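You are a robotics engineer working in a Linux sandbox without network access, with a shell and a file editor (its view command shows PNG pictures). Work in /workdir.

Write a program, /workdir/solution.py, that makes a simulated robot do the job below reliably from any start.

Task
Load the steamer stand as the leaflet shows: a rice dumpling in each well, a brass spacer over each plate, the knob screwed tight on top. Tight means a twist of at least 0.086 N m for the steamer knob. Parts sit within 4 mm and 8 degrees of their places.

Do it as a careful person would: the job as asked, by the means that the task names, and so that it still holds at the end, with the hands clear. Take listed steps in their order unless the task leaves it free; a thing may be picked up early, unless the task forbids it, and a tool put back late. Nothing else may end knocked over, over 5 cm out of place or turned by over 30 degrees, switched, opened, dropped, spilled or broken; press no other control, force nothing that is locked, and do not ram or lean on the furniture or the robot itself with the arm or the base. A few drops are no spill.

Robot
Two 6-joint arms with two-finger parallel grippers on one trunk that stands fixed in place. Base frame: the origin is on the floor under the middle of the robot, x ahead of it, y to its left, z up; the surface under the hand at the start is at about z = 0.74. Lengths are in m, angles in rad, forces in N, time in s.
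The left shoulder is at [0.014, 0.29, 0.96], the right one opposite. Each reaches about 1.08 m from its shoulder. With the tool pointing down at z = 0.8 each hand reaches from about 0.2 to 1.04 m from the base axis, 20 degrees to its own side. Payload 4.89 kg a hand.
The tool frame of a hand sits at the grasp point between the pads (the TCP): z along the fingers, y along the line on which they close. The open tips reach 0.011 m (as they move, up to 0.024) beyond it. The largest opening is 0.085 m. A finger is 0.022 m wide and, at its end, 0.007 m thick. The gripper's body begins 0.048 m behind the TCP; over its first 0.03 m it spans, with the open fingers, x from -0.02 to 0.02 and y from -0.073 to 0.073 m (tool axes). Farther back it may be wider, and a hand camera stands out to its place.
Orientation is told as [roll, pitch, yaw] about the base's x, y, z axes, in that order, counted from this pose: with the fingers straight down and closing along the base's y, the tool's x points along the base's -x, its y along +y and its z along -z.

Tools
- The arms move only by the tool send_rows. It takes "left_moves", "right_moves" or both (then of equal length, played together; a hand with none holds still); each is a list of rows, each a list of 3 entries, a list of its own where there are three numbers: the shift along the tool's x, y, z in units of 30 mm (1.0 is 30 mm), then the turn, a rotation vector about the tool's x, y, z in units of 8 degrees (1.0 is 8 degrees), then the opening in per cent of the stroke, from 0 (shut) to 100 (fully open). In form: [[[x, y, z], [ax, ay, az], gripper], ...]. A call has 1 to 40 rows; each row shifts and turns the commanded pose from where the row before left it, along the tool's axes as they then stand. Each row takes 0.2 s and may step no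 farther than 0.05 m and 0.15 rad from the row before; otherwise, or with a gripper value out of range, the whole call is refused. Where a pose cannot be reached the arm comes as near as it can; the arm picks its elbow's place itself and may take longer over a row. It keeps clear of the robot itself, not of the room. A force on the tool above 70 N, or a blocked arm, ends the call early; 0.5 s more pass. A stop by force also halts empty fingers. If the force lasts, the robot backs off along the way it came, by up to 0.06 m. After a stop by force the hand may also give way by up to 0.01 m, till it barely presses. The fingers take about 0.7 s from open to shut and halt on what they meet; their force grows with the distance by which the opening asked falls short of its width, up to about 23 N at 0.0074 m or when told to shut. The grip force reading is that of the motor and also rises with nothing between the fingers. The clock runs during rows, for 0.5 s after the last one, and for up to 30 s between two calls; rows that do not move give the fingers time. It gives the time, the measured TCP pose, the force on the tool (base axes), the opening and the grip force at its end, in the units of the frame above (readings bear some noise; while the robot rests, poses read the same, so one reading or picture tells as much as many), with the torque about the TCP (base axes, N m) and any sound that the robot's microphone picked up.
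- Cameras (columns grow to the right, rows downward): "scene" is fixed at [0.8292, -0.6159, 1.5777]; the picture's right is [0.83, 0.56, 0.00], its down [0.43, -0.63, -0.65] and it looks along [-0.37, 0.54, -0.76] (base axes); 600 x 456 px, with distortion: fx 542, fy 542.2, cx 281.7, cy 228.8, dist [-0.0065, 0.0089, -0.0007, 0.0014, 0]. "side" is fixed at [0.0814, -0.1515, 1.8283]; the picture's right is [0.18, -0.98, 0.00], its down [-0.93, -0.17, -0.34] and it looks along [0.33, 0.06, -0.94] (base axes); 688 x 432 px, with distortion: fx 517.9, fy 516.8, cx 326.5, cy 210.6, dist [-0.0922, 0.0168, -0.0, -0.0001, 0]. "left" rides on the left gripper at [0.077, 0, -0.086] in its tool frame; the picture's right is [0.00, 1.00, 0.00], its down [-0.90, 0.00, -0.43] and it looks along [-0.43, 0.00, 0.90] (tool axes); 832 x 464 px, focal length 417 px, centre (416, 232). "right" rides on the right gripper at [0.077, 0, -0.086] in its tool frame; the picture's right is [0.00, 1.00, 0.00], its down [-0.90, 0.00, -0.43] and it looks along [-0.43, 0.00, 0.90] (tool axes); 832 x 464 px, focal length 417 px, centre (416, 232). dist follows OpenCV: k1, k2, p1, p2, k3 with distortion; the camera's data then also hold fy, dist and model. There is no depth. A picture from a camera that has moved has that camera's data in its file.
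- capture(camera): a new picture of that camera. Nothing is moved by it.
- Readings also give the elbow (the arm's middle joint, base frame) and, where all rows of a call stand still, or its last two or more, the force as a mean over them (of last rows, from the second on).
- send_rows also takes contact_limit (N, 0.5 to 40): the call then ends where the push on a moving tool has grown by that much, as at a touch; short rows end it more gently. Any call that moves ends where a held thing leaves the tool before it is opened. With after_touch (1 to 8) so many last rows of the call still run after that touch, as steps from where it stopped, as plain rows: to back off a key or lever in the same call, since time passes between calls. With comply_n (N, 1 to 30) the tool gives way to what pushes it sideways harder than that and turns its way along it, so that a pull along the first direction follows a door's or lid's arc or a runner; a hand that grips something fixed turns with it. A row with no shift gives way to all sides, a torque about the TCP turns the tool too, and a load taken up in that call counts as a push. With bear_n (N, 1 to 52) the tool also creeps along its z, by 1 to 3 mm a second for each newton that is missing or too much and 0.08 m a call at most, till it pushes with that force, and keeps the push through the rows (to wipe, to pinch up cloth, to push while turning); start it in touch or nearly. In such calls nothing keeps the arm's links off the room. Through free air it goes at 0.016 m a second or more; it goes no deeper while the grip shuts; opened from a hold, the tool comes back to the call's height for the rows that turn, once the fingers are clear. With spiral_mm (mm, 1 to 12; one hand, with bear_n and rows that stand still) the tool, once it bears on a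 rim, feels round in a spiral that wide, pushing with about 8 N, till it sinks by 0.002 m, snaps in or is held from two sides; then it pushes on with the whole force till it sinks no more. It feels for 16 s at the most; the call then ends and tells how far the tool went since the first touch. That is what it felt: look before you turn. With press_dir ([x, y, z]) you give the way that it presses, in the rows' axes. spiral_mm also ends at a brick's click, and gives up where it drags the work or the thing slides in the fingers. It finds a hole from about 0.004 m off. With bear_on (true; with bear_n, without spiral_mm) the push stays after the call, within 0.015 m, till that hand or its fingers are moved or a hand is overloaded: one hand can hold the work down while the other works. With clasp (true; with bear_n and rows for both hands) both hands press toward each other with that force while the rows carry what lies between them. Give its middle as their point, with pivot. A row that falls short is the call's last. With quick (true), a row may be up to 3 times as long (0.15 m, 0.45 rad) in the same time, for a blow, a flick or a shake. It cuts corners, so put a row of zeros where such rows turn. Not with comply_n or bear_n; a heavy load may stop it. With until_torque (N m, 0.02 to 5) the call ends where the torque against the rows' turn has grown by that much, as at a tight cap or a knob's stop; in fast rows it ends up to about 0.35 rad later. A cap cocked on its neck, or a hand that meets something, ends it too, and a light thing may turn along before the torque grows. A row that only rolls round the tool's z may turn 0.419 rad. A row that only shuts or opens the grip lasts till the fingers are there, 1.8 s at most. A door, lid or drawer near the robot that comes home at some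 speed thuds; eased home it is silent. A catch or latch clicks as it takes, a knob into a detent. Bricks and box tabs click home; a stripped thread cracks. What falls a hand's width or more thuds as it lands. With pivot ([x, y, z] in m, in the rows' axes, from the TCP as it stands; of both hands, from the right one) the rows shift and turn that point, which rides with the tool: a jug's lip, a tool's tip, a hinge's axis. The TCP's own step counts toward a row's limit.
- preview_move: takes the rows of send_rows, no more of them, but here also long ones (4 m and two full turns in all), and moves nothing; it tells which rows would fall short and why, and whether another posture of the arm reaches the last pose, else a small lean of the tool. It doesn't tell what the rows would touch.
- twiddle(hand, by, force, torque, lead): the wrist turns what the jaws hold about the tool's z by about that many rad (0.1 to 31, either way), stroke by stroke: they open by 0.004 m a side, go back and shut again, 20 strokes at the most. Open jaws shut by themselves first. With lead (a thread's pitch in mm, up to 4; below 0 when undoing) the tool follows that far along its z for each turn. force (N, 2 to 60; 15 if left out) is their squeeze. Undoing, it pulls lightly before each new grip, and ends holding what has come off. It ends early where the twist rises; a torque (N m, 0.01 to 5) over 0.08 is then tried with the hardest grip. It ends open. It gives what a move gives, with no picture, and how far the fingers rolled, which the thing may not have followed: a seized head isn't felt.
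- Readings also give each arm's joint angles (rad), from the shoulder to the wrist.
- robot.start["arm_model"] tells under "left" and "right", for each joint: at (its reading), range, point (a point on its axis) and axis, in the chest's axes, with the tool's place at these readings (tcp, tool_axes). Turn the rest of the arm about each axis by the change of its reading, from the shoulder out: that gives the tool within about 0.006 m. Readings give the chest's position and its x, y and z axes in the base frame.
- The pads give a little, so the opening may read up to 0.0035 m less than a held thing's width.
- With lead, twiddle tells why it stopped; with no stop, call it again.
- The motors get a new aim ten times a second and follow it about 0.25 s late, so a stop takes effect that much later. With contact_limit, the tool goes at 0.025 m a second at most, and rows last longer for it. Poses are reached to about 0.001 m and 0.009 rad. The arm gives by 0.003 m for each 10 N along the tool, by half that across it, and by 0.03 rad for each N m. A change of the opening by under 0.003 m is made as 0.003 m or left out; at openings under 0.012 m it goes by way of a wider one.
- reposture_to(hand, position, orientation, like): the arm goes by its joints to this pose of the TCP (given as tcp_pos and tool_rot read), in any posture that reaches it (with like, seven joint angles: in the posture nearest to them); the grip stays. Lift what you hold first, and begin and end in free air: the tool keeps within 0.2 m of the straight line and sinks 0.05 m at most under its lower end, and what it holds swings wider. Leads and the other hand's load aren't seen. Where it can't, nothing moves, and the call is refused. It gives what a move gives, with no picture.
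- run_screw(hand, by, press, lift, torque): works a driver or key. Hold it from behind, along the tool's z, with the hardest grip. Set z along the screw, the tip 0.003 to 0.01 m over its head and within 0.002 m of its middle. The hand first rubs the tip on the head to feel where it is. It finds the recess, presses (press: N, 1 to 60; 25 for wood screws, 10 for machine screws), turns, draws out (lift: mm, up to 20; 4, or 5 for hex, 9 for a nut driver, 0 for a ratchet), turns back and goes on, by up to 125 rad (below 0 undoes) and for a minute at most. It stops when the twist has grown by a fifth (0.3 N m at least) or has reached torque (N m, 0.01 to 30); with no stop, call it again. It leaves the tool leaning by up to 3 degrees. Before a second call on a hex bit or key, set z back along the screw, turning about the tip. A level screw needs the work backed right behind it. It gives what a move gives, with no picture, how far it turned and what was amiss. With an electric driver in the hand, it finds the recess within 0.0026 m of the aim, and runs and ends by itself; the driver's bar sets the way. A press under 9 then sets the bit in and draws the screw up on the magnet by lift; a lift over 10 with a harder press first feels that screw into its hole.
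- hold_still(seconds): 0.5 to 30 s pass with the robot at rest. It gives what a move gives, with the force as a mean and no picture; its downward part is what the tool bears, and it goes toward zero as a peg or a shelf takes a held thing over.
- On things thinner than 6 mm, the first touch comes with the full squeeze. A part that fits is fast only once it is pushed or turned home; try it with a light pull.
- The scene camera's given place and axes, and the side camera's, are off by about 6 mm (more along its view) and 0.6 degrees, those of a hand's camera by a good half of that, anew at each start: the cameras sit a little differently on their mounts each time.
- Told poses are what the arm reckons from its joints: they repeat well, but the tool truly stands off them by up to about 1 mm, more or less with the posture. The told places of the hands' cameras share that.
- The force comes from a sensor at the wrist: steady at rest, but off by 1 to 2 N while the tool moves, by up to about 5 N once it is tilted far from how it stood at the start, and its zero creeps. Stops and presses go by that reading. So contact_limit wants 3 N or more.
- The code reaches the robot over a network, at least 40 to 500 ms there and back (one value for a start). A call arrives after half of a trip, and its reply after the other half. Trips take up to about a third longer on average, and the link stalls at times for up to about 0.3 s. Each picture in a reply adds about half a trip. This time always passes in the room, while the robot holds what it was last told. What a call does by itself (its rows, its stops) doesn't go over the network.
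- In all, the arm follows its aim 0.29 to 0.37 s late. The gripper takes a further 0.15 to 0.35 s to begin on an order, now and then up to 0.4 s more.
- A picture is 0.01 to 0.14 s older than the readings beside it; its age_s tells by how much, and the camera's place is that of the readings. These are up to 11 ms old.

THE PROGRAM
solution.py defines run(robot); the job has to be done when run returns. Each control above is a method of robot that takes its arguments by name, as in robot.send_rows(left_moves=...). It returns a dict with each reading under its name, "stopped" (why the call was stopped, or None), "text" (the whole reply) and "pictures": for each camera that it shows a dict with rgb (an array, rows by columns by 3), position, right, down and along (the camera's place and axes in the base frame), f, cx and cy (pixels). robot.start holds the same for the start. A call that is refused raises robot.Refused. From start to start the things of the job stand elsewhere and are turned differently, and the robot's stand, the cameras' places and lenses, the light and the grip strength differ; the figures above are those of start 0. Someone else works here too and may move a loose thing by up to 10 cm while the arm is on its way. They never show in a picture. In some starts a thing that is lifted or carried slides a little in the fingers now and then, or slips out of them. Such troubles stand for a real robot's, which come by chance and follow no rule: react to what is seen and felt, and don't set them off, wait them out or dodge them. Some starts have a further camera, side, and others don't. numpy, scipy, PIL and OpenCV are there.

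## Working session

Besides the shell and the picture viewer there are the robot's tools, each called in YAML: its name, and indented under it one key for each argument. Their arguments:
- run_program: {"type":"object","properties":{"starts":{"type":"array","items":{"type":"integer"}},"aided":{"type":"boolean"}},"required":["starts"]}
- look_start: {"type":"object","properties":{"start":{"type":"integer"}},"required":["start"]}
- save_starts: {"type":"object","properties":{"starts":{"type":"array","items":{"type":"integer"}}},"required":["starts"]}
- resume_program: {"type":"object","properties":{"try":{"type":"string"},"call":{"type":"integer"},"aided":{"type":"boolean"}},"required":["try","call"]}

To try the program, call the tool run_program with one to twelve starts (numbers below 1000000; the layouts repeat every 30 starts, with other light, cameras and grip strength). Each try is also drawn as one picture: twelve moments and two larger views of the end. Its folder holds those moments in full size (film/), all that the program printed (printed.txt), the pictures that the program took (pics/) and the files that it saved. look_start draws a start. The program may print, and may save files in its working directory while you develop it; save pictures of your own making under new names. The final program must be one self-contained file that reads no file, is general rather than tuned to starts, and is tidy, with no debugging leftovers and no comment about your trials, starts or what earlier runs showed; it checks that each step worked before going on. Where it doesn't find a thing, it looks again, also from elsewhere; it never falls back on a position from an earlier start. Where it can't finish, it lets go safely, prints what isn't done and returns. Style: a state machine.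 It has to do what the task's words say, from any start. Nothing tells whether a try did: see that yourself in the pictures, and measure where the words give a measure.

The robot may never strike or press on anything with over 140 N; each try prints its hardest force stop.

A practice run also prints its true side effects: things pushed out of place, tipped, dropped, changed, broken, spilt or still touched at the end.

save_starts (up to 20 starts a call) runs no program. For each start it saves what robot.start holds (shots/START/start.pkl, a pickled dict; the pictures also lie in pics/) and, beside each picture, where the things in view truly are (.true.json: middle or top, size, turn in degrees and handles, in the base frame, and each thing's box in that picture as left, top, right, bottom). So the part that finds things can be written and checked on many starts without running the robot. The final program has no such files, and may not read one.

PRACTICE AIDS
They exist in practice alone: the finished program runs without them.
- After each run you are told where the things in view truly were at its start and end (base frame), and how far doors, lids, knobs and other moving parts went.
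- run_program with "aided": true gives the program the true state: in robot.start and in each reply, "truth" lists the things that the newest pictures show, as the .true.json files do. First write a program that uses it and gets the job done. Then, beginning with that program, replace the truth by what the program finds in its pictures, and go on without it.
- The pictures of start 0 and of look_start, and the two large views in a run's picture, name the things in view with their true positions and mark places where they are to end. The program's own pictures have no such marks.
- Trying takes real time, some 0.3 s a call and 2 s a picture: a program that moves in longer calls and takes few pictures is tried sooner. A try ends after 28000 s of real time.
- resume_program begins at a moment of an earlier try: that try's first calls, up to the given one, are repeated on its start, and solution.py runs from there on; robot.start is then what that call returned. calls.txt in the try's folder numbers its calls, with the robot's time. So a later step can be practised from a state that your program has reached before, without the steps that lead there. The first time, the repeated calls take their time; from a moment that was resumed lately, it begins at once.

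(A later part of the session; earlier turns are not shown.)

View /workdir/view/g1.png

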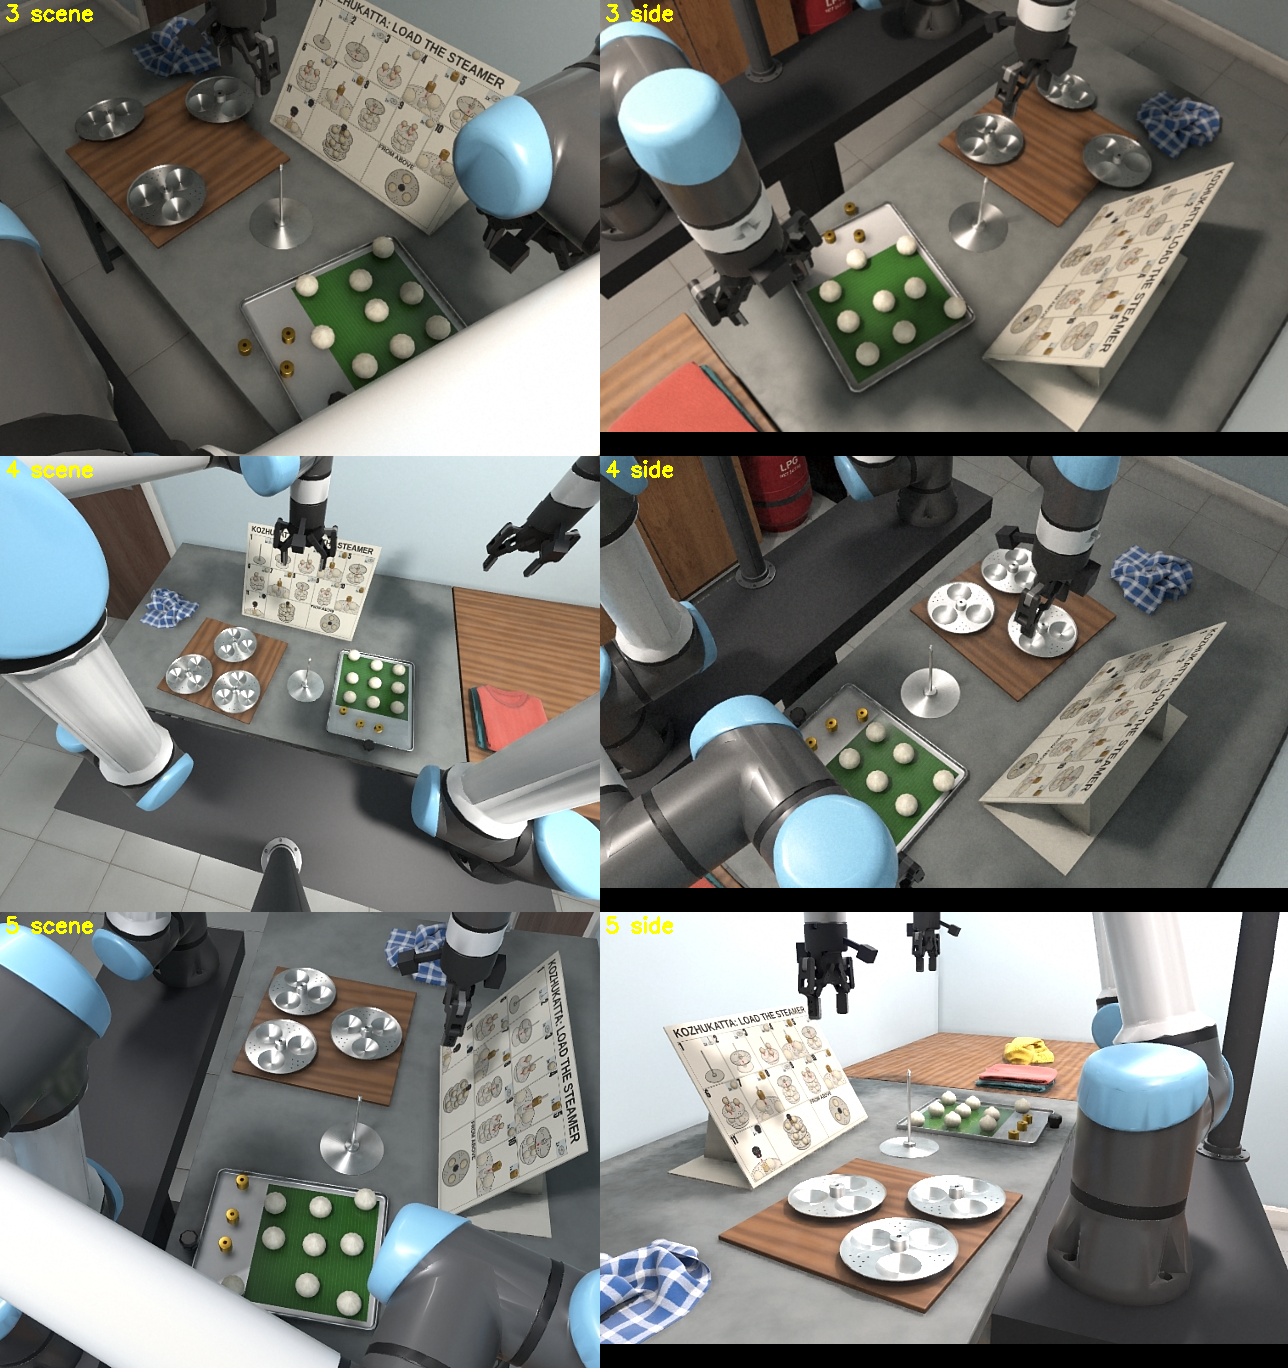

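View /workdir/view/g4.png

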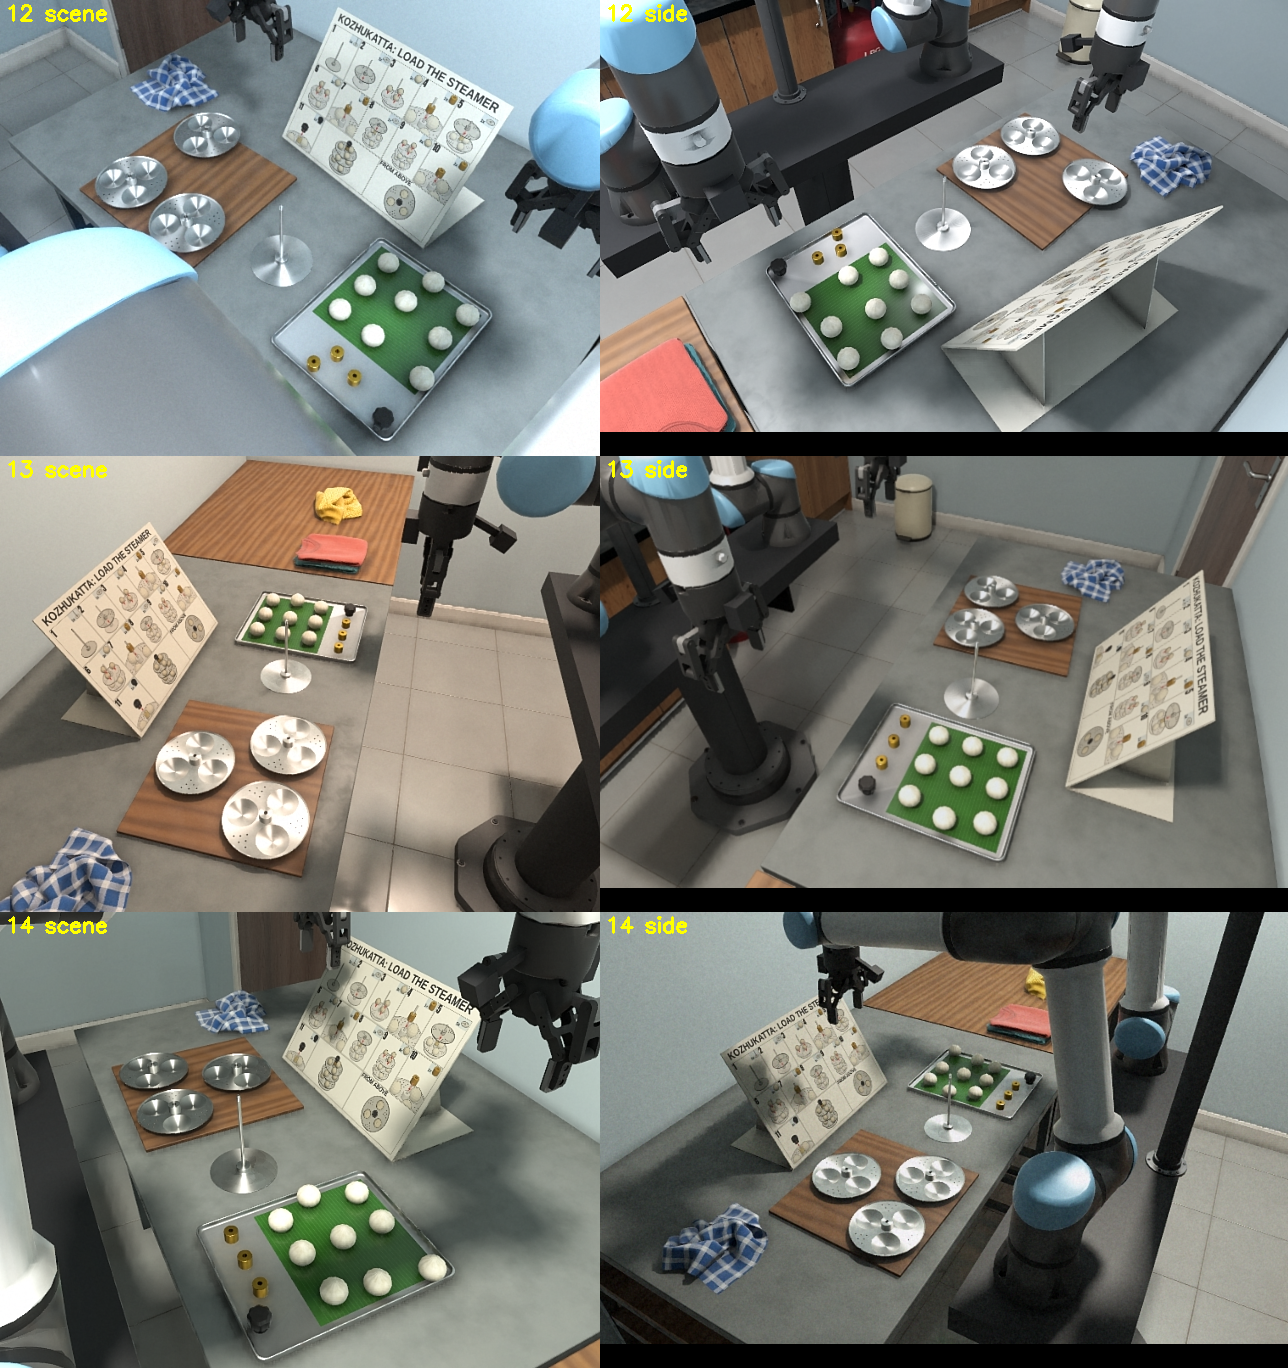

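```bash
cd /workdir; cat > dev/base.py <<'E'
import math, pickle, time
import numpy as np, cv2
from scipy.spatial.transform import Rotation as Rot
R0 = np.diag([-1.0, 1.0, -1.0])
def rot_of(rpy): return Rot.from_euler('xyz', rpy).as_matrix() @ R0
def tool(yaw, tilt=0.0):
    """tilt>0: fingers point away from the camera side"""
    return Rot.from_euler('z', yaw, degrees=True).as_matrix() @ Rot.from_euler('y', -tilt, degrees=True).as_matrix() @ R0
LOG=[]
class Arm:
    def __init__(s, robot, side):
        s.robot, s.side = robot, side
        s.open = 100.0
        s.upd(robot.start)
    def upd(s, r):
        s.r = r
        s.p = np.array(r[s.side+'_tcp_pos']); s.R = rot_of(r[s.side+'_tool_rot'])
        s.f = np.array(r[s.side+'_force']); s.t = np.array(r[s.side+'_torque'])
        s.w = r[s.side+'_gripper_width']; s.gf = r[s.side+'_gripper_force']
    def show(s, tag=''):
        r=s.r
        print(f"{tag} t={r['time_s']} p={r[s.side+'_tcp_pos']} rot={r[s.side+'_tool_rot']} F={r[s.side+'_force']} T={r[s.side+'_torque']} w={s.w} gf={s.gf} stop={r['stopped']} pics={list(r.get('pictures',{}))}")
    def rows(s, p, R, step=0.04, astep=0.13, p0=None, R0_=None):
        p0 = s.p if p0 is None else p0; Ra = s.R if R0_ is None else R0_
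        rv = Rot.from_matrix(Ra.T @ R).as_rotvec()
        n = max(1, int(math.ceil(np.linalg.norm(p-p0)/step)), int(math.ceil(np.linalg.norm(rv)/astep)))
        out=[]
        for i in range(n):
            Ri = Ra @ Rot.from_rotvec(rv*i/n).as_matrix()
            out.append([list(map(float, Ri.T @ (p-p0)/n/0.03)), list(map(float, np.degrees(rv/n)/8)), float(s.open)])
        return out
    def send(s, rows, **kw):
        r = s.robot.send_rows(**{s.side+'_moves': rows}, **kw); s.upd(r); return r
    def go(s, p, R=None, step=0.04, **kw):
        p=np.array(p,float); R = s.R if R is None else R
        rows = s.rows(p, R, step)
        while rows:
            r = s.send(rows[:40], **kw); rows = rows[40:]
        return r
    def grip(s, w, n=1):
        s.open = float(np.clip(w/0.085*100,0,100))
        return s.send([[[0,0,0],[0,0,0],s.open]]*n)
    def snap(s, tag, cam=None):
        cam = cam or s.side
        r = s.robot.capture(camera=cam)
        pic = r['pictures'][cam]
        LOG.append((tag, cam, {k:v for k,v in r.items() if k!='pictures'}, pic))
        cv2.imwrite(f'x_{tag}.png', pic['rgb'][:,:,::-1])
        return pic
    def look(s, target, dist, yaw, tilt):
        R = tool(yaw, tilt)
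        along = R @ np.array([-0.429,0,0.903])
        cam = np.array(target) - along*dist
        return s.go(cam - R @ np.array([0.077,0,-0.086]), R)
def dump():
    pickle.dump(LOG, open('log.pkl','wb'))
def things(r, name):
    return [t for t in r['truth'] if t['name']==name]
E
cat > dev/e1.py <<'E'
def run(robot):
    print([m for m in dir(robot) if not m.startswith('_')])
    print(robot.start['truth'])
    L=Arm(robot,'left'); R=Arm(robot,'right')
    t0=time.time()
    L.go([0.55,0.08,1.0], tool(0,30)); L.show('a'); print(L.r['text']); print(L.r.keys(), time.time()-t0)
    L.snap('leaf0'); print(LOG[-1][2]['text'], time.time()-t0)
    L.go([0.62,0.10,0.97], tool(0,25)); L.show('a'); L.snap('leaf1')
    L.go([0.62,-0.04,0.97], tool(0,25)); L.show('a'); L.snap('leaf2')
    L.go([0.64,0.02,0.88], tool(0,15)); L.show('a'); L.snap('leaf3')
    L.go([0.58,0.05,1.0], tool(0,0)); L.show('a')
    L.look([0.45,0.025,0.84],0.24,0,0); L.show('b'); L.snap('stand0')
    L.go([0.45,0.025,0.93], tool(0,0)); L.show('b'); L.snap('stand1')
    L.go([0.42,0.025,0.93], tool(0,35)); L.show('b'); L.snap('stand2')
    L.go([0.40,0.025,0.93], tool(0,35)); L.go([0.40,0.025,0.85], tool(0,35)); L.show('b'); L.snap('stand3')
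    L.go([0.38,0.025,0.81], tool(0,35)); L.show('b'); L.snap('stand4')
    L.go([0.36,0.025,0.95], tool(0,20));
    L.look([0.372,0.209,0.76],0.2,0,-20); L.show('c'); L.snap('plate0')
    L.go([0.372,0.209,0.82], tool(0,0)); L.show('c'); L.snap('plate1')
    L.go([0.33,0.209,0.82], tool(0,35)); L.show('c'); L.snap('plate2')
    L.snap('scene0','scene'); L.snap('side0','side')
    L.go([0.4,0.3,1.0], tool(0,0))
    R.go([0.45,-0.22,1.0], tool(0,-20)); R.show('d'); R.snap('tray0')
    R.go([0.31,-0.19,0.84], tool(0,-15)); R.show('d'); R.snap('tray1')
    R.go([0.29,-0.19,0.84], tool(0,0)); R.show('d'); R.snap('tray2')
    R.go([0.29,-0.17,0.83], tool(90,0)); R.show('d'); R.snap('tray3')
    R.go([0.29,-0.24,0.81], tool(90,35)); R.show('d'); R.snap('tray4')
    R.go([0.42,-0.33,0.82], tool(90,35)); R.show('d'); R.snap('tray5')
    R.go([0.42,-0.33,0.92], tool(0,0))
    for w in (0.06,0.04,0.037,0.034,0.022,0.0):
        R.grip(w); R.show(f'w{w}'); R.snap(f'w{int(w*1000)}')
    dump()
E
cat dev/base.py dev/e1.py > solution.py
```

```text
(no output)
```

run_program:
  starts: [0]
  aided: true

```text
start 0: the program ran to its end; ended at 57 s after 55 calls; force stops 0; side effects: none; picture: runs/003_start0/film.png
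truly, at the start (base frame, m): steamer stand middle [0.45, 0.025, 0.819], turned -78.0 degrees; steamer plate middle [0.38, 0.379, 0.762], turned -93.0 degrees; rice dumpling middle [0.393, -0.126, 0.761], turned -34.0 degrees; rice dumpling middle [0.423, -0.21, 0.761], turned 42.0 degrees; rice dumpling middle [0.42, -0.297, 0.761], turned 164.0 degrees; brass spacer middle [0.319, -0.126, 0.753], turned 49.0 degrees; steamer plate middle [0.372, 0.209, 0.762], turned -73.0 degrees; rice dumpling middle [0.476, -0.134, 0.761], turned 70.0 degrees; rice dumpling middle [0.513, -0.228, 0.761], turned -139.0 degrees; rice dumpling middle [0.489, -0.297, 0.761], turned 164.0 degrees; brass spacer middle [0.336, -0.209, 0.753], turned -153.0 degrees; steamer plate middle [0.538, 0.287, 0.762], turned -53.0 degrees; rice dumpling middle [0.558, -0.153, 0.761], turned 90.0 degrees; rice dumpling middle [0.581, -0.257, 0.761], turned -99.0 degrees; rice dumpling middle [0.557, -0.32, 0.761], turned 120.0 degrees; brass spacer middle [0.342, -0.249, 0.753], turned 90.0 degrees
truly, at the end (base frame, m): steamer stand middle [0.45, 0.025, 0.819], turned -78.0 degrees; steamer plate middle [0.38, 0.379, 0.762], turned -93.0 degrees; rice dumpling middle [0.393, -0.126, 0.761], turned -34.0 degrees; rice dumpling middle [0.423, -0.21, 0.761], turned 42.0 degrees; rice dumpling middle [0.42, -0.297, 0.761], turned 164.0 degrees; brass spacer middle [0.319, -0.126, 0.753], turned 49.0 degrees; steamer plate middle [0.372, 0.209, 0.762], turned -73.0 degrees; rice dumpling middle [0.476, -0.134, 0.761], turned 70.0 degrees; rice dumpling middle [0.513, -0.228, 0.761], turned -139.0 degrees; rice dumpling middle [0.489, -0.297, 0.761], turned 164.0 degrees; brass spacer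 middle [0.336, -0.209, 0.753], turned -153.0 degrees; steamer plate middle [0.538, 0.287, 0.762], turned -53.0 degrees; rice dumpling middle [0.558, -0.153, 0.761], turned 90.0 degrees; rice dumpling middle [0.581, -0.257, 0.761], turned -99.0 degrees; rice dumpling middle [0.557, -0.32, 0.761], turned 120.0 degrees; brass spacer middle [0.342, -0.249, 0.753], turned 90.0 degrees
.4196, 0.0254, 0.9293] rot=[-0.004, -0.609, -0.002] F=[1.2, -0.8, 0.7] T=[0.16, 0.19, 0.06] w=0.0852 gf=0.1 stop=None pics=[]
b t=16.6 p=[0.4005, 0.0253, 0.8503] rot=[0.005, -0.614, -0.005] F=[0.7, -0.4, 1.0] T=[0.12, 0.13, 0.05] w=0.0852 gf=0.1 stop=None pics=[]
b t=18.1 p=[0.38, 0.0253, 0.8093] rot=[0.0, -0.611, -0.002] F=[1.0, -0.5, 0.3] T=[0.15, 0.13, 0.04] w=0.0852 gf=0.0 stop=None pics=[]
c t=23.1 p=[0.3965, 0.2091, 0.8521] rot=[-0.002, 0.351, 0.003] F=[-0.8, -0.5, -0.2] T=[0.01, -0.11, -0.02] w=0.0852 gf=0.0 stop=None pics=[]
c t=24.7 p=[0.3716, 0.2085, 0.8199] rot=[0.0, -0.002, -0.002] F=[-0.4, 0.0, 0.2] T=[0.01, -0.07, -0.02] w=0.0852 gf=0.1 stop=None pics=[]
c t=26.7 p=[0.3411, 0.2089, 0.8205] rot=[0.0, -0.451, -0.003] F=[0.5, -0.1, 0.0] T=[0.07, 0.07, 0.0] w=0.0852 gf=0.2 stop=None pics=[]
d t=31.9 p=[0.4495, -0.2204, 1.0002] rot=[-0.009, 0.349, 0.0] F=[0.5, 0.0, 0.7] T=[-0.01, 0.03, -0.02] w=0.0852 gf=0.1 stop=None pics=[]
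d t=34.2 p=[0.3101, -0.1888, 0.8402] rot=[0.011, 0.262, 0.002] F=[0.3, 0.0, 1.0] T=[0.0, 0.01, -0.01] w=0.0852 gf=0.1 stop=None pics=[]
d t=35.9 p=[0.2904, -0.1892, 0.8399] rot=[0.002, 0.0, -0.002] F=[0.1, -0.2, 0.0] T=[0.03, 0.0, 0.0] w=0.0852 gf=0.0 stop=None pics=[]
d t=39.5 p=[0.2895, -0.1703, 0.8297] rot=[-0.002, 0.002, 1.573] F=[0.1, -0.3, 0.1] T=[0.04, 0.0, 0.01] w=0.0852 gf=0.0 stop=None pics=[]
d t=41.3 p=[0.2901, -0.2119, 0.8182] rot=[-0.004, -0.356, 1.567] F=[-0.7, 1.2, -0.2] T=[-0.18, -0.09, -0.05] w=0.0852 gf=0.0 stop=None pics=[]
d t=43.4 p=[0.4209, -0.3291, 0.8193] rot=[0.009, -0.613, 1.573] F=[-0.8, 1.1, -0.1] T=[-0.15, -0.11, -0.09] w=0.0852 gf=0.0 stop=None pics=[]
w0.06 t=48.4 p=[0.4189, -0.3293, 0.9199] rot=[0.0, -0.005, -0.003] F=[0.0, 0.2, -0.6] T=[-0.03, -0.01, -0.01] w=0.0603 gf=0.0 stop=None pics=[]
w0.04 t=50.0 p=[0.4189, -0.3293, 0.9199] rot=[0.0, -0.005, -0.003] F=[0.1, 0.2, -0.5] T=[-0.04, 0.0, -0.01] w=0.0399 gf=0.1 stop=None pics=[]
w0.037 t=51.9 p=[0.4189, -0.3293, 0.9199] rot=[0.0, -0.005, -0.003] F=[0.0, 0.2, -0.5] T=[-0.02, 0.0, -0.01] w=0.0372 gf=0.1 stop=None pics=[]
w0.034 t=53.8 p=[0.4189, -0.3293, 0.9199] rot=[0.0, -0.005, -0.003] F=[0.1, 0.2, -0.5] T=[-0.03, -0.01, -0.01] w=0.0339 gf=0.1 stop=None pics=[]
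w0.022 t=55.4 p=[0.4189, -0.3293, 0.9199] rot=[0.0, -0.005, -0.003] F=[0.1, 0.2, -0.7] T=[-0.03, 0.0, -0.02] w=0.0219 gf=0.0 stop=None pics=[]
w0.0 t=57.2 p=[0.4193, -0.3298, 0.9199] rot=[0.0, -0.005, -0.003] F=[-0.2, 0.3, -0.5] T=[-0.04, -0.04, -0.01] w=0.0 gf=17.6 stop=None pics=[]
```

```bash
cd /workdir; ls runs runs/003_start0 runs/003_start0/*/ | head -100; head -c 7000 runs/003_start0/printed.txt | tail -c 4500; head -20 runs/003_start0/calls.txt
```

```text
runs:
003_start0

runs/003_start0:
calls.txt
film
film.png
log.pkl
pics
printed.txt
solution.py
x_leaf0.png
x_leaf1.png
x_leaf2.png
x_leaf3.png
x_plate0.png
x_plate1.png
x_plate2.png
x_scene0.png
x_side0.png
x_stand0.png
x_stand1.png
x_stand2.png
x_stand3.png
x_stand4.png
x_tray0.png
x_tray1.png
x_tray2.png
x_tray3.png
x_tray4.png
x_tray5.png
x_w0.png
x_w22.png
x_w34.png
x_w37.png
x_w40.png
x_w60.png

runs/003_start0/film/:
00_0s.png
01_5s.png
02_10s.png
03_17s.png
04_23s.png
05_27s.png
06_32s.png
07_39s.png
08_47s.png
09_52s.png
10_57s.png
11_57s.png

runs/003_start0/pics/:
000_left.json
000_left.png
000_right.json
000_right.png
000_scene.json
000_scene.png
000_side.json
000_side.png
002_left.json
002_left.png
004_left.json
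004_left.png
007_left.json
007_left.png
009_left.json
009_left.png
013_left.json
013_left.png
015_left.json
015_left.png
017_left.json
017_left.png
021_left.json
021_left.png
023_left.json
023_left.png
027_left.json
027_left.png
029_left.json
029_left.png
031_left.json
031_left.png
032_scene.json
032_scene.png
033_side.json
033_side.png
036_right.json
036_right.png
039_right.json
039_right.png
041_right.json
041_right.png
044_right.json
044_right.png
046_right.json
046_right.png
048_right.json
8
left_tcp_pos: [0.5503, 0.0797, 0.9999]
left_tool_rot: [-0.003, -0.525, 0.002]
left_force: [0.6, -0.2, 0.7]
left_torque: [0.08, 0.14, 0.02]
left_gripper_width: 0.0852
left_gripper_force: 0.0
left_joint angles: [0.473, 0.159, 0.0, 1.995, 2.632, 1.799, 0.419]
left_elbow: [0.1172, 0.3831, 1.3799]
right_tcp_pos: [0.6036, -0.5103, 1.0307]
right_tool_rot: [0.0, 0.0, 0.0]
right_force: [-0.1, -0.2, -0.2]
right_torque: [0.03, -0.02, 0.0]
right_gripper_width: 0.0852
right_gripper_force: 0.1
right_joint angles: [-0.41, 0.136, 0.0, 1.714, 1.85, 1.571, -0.41]
right_elbow: [0.1159, -0.4367, 1.3809]
left joints allow a turn about the tool's z of: [3.491, -2.618]
chest position: [-0.0001, 0.0, 0.96]
chest axes: [[1.0, 0.0, 0.0], [0.0, 1.0, 0.0], [0.0, 0.0, 1.0]]
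dict_keys(['stopped', 'text', 'time_s', 'left_tcp_pos', 'left_tool_rot', 'left_force', 'left_torque', 'left_gripper_width', 'left_gripper_force', 'left_joint angles', 'left_elbow', 'right_tcp_pos', 'right_tool_rot', 'right_force', 'right_torque', 'right_gripper_width', 'right_gripper_force', 'right_joint angles', 'right_elbow', "left joints allow a turn about the tool's z of", 'chest position', 'chest axes', 'truth', 'pictures']) 1.4447686672210693
taken 2.280430316925049
a t=3.2 p=[0.6195, 0.1, 0.9704] rot=[0.0, -0.436, -0.002] F=[0.5, -0.3, 0.2] T=[0.08, 0.05, -0.01] w=0.0852 gf=0.0 stop=None pics=[]
a t=5.0 p=[0.6206, -0.0402, 0.9691] rot=[0.003, -0.438, -0.002] F=[0.8, 0.1, 0.5] T=[0.02, 0.13, -0.01] w=0.0852 gf=0.1 stop=None pics=[]
a t=6.7 p=[0.6392, 0.0205, 0.8803] rot=[-0.005, -0.261, 0.0] F=[0.5, -0.3, 0.1] T=[0.07, 0.05, 0.01] w=0.0852 gf=0.0 stop=None pics=[]
a t=8.5 p=[0.5799, 0.0491, 0.9994] rot=[-0.002, 0.0, -0.002] F=[0.1, -0.1, -0.2] T=[0.02, 0.01, -0.03] w=0.0852 gf=0.0 stop=None pics=[]
b t=10.4 p=[0.4243, 0.0249, 0.9717] rot=[0.005, 0.0, 0.005] F=[0.1, -0.1, -0.6] T=[0.03, 0.0, -0.01] w=0.0852 gf=0.1 stop=None pics=[]
b t=11.9 p=[0.4504, 0.0248, 0.9303] rot=[0.002, 0.002, -0.002] F=[-0.2, 0.1, 1.0] T=[-0.02, -0.04, 0.01] w=0.0852 gf=0.0 stop=None pics=[]
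b t=13.9 p=[0.4196, 0.0254, 0.9293] rot=[-0.004, -0.609, -0.002] F=[1.2, -0.8, 0.7] T=[0.16, 0.19, 0.06] w=0.0852 gf=0.1 stop=None pics=[]
b t=16.6 p=[0.4005, 0.0253, 0.8503] rot=[0.005, -0.614, -0.005] F=[0.7, -0.4, 1.0] T=[0.12, 0.13, 0.05] w=0.0852 gf=0.1 stop=None pics=[]
b t=18.1 p=[0.38, 0.0253, 0.8093] rot=[0.0, -0.611, -0.002] F=[1.0, -0.5, 0.3] T=[0.15, 0.13, 0.04] w=0.0852 gf=0.0 stop=None pics=[]
c t=23.1 p=[0.3965, 0.2091, 0.8521] rot=[-0.002, 0.351, 0.003] F=[-0.8, -0.5, -0.2] T=[0.01, -0.11, -0.02] w=0.0852 gf=0.0 stop=None pics=[]
c t=24.7 p=[0.3716, 0.2085, 0.8199] rot=[0.0, -0.002, -0.002] F=[-0.4, 0.0, 0.2] T=[0.01, -0.07, -0.02] w=0.0852 gf=0.1 stop=None pics=[]
c t=26.7 p=[0.3411, 0.2089, 0.8205] rot=[0.0, -0.451, -0.003] F=[0.5, -0.1, 0.0] T=[0.07, 0.07, 0.0] w=0.0852 gf=0.2 stop=None pics=[]
d t=31.9 p=[0.4495, -0.2204, 1.0002] rot=[-0.009, 0.349, 0.0] F=[0.5, 0.0, 0.7] T=[-0.01, 0.03, -0.02] w=0.0852 gf=0.1 stop=None pics=[]
d t=34.2 p=[0.3101, -0.1888, 0.8402] rot=[0.011, 0.262, 0.002] F=[0.3, 0.0, 1.0] T=[0.0, 0.01, -0.01] w=0.0852 gf=0.1 stop=None pics=[]
d t=35.9 p=[0.2904, -0.1892, 0.8399] rot=[0.002, 0.0, -0.002] F=[0.1, -0.2, 0.0] T=[0.03, 0.0, 0.0] w=0.0852 gf=0.0 stop=None pics=[]
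d t=39.5 p=[0.2895, -0.1703, 0.8297] rot=[-0.002, 0.002, 1.573] F=[0.1, -0.3, 0.1] T=[0.04, 0.0, 0.01] w=0.0852 gf=0.0 stop=None pics=[]
d t=41.3 p=[0.2901, -0.2119, 0.8182] rot=[-0.004, -0.356, 1.567] F=[-0.7, 1.2, -0.2] T=[-0.18, -0.09, -0.05] w=0.0852 gf=0.0 stop=None pics=[]
d t=43.4 p=[0.4209, -0.3291, 0.8193] rot=[0.009, -0.613, 1.573] F=[-0.8, 1.1, -0.1] T=[-0.15, -0.11, -0.09] w=0.0852 gf=0.0 stop=None pics=[]
w0.06 t=48.4 p=[0.4189, -0.3293, 0.9199] rot=[0.0, -0.005, -0.003] F=[0.0, 0.2, -0.6] T=[-0.03, -0.01, -0.01] w=0.0603 gf=0.0 stop=None pics=[]
w0.04 t=50.0 p=[0.4189, -0.3293, 0.9199] rot=[0.0, -0.005, -0.003] F=[0.1, 0.2, -0.5] T=[-0.04, 0.0, -0.01] w=0.0399 gf=0.1 stop=None pics=[]
w0.037 t=51.9 p=[0.4189, -0.3293, 0.9199] rot=[0.0, -0.005, -0.003] F=[0.0, 0.2, -0.5] T=[-0.02, 0.0, -0.01] w=0.0372 gf=0.1 stop=None pics=[]
w0.034 t=53.8 p=[0.4189, -0.3293, 0.9199] rot=[0.0, -0.005, -0.003] F=[0.1, 0.2, -0.5] T=[-0.03, -0.01, -0.01] w=0.0339 gf=0.1 stop=None pics=[]
w0.022 t=55.4 p=[0.4189, -0.3293, 0.9199] rot=[0.0, -0.005, -0.003] F=[0.1, 0.2, -0.7] T=[-0.03, 0.0, -0.02] w=0.0219 gf=0.0 stop=None pics=[]
w0.0 t=57.2 p=[0.4193, -0.3298, 0.9199] rot=[0.0, -0.005, -0.003] F=[-0.2, 0.1 1.8 s send_rows
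2 1.9 s capture
3 3.2 s send_rows
4 3.4 s capture
5 5.0 s send_rows
6 5.2 s capture
7 6.7 s send_rows
8 6.8 s capture
9 8.5 s send_rows
10 10.4 s send_rows
11 10.6 s capture
12 11.9 s send_rows
13 12.1 s capture
14 13.9 s send_rows
15 14.1 s capture
16 15.2 s send_rows
17 16.6 s send_rows
18 16.8 s capture
19 18.1 s send_rows
20 18.3 s capture
```

```bash
cd /workdir; python3 - <<'E'
import pickle, cv2, numpy as np
L=pickle.load(open('runs/003_start0/log.pkl','rb'))
D={t:p for t,c,r,p in L}
def sheet(names,out,rot=False,cols=2):
    ims=[D[n]['rgb'][:,:,::-1] for n in names]
    if rot: ims=[i[::-1,::-1] for i in ims]
    rows=[np.hstack(ims[i:i+cols]) for i in range(0,len(ims),cols)]
    cv2.imwrite(out,np.vstack(rows))
sheet(['leaf0','leaf1','leaf2','leaf3'],'view/a.png',True)
sheet(['stand0','stand1','stand2','stand3','stand4','plate0'],'view/b.png',True)
sheet(['plate1','plate2','tray0','tray1','tray2','tray3'],'view/c.png',True)
sheet(['tray4','tray5','w37','w0'],'view/d.png',True)
E
```

```text
(no output)
```

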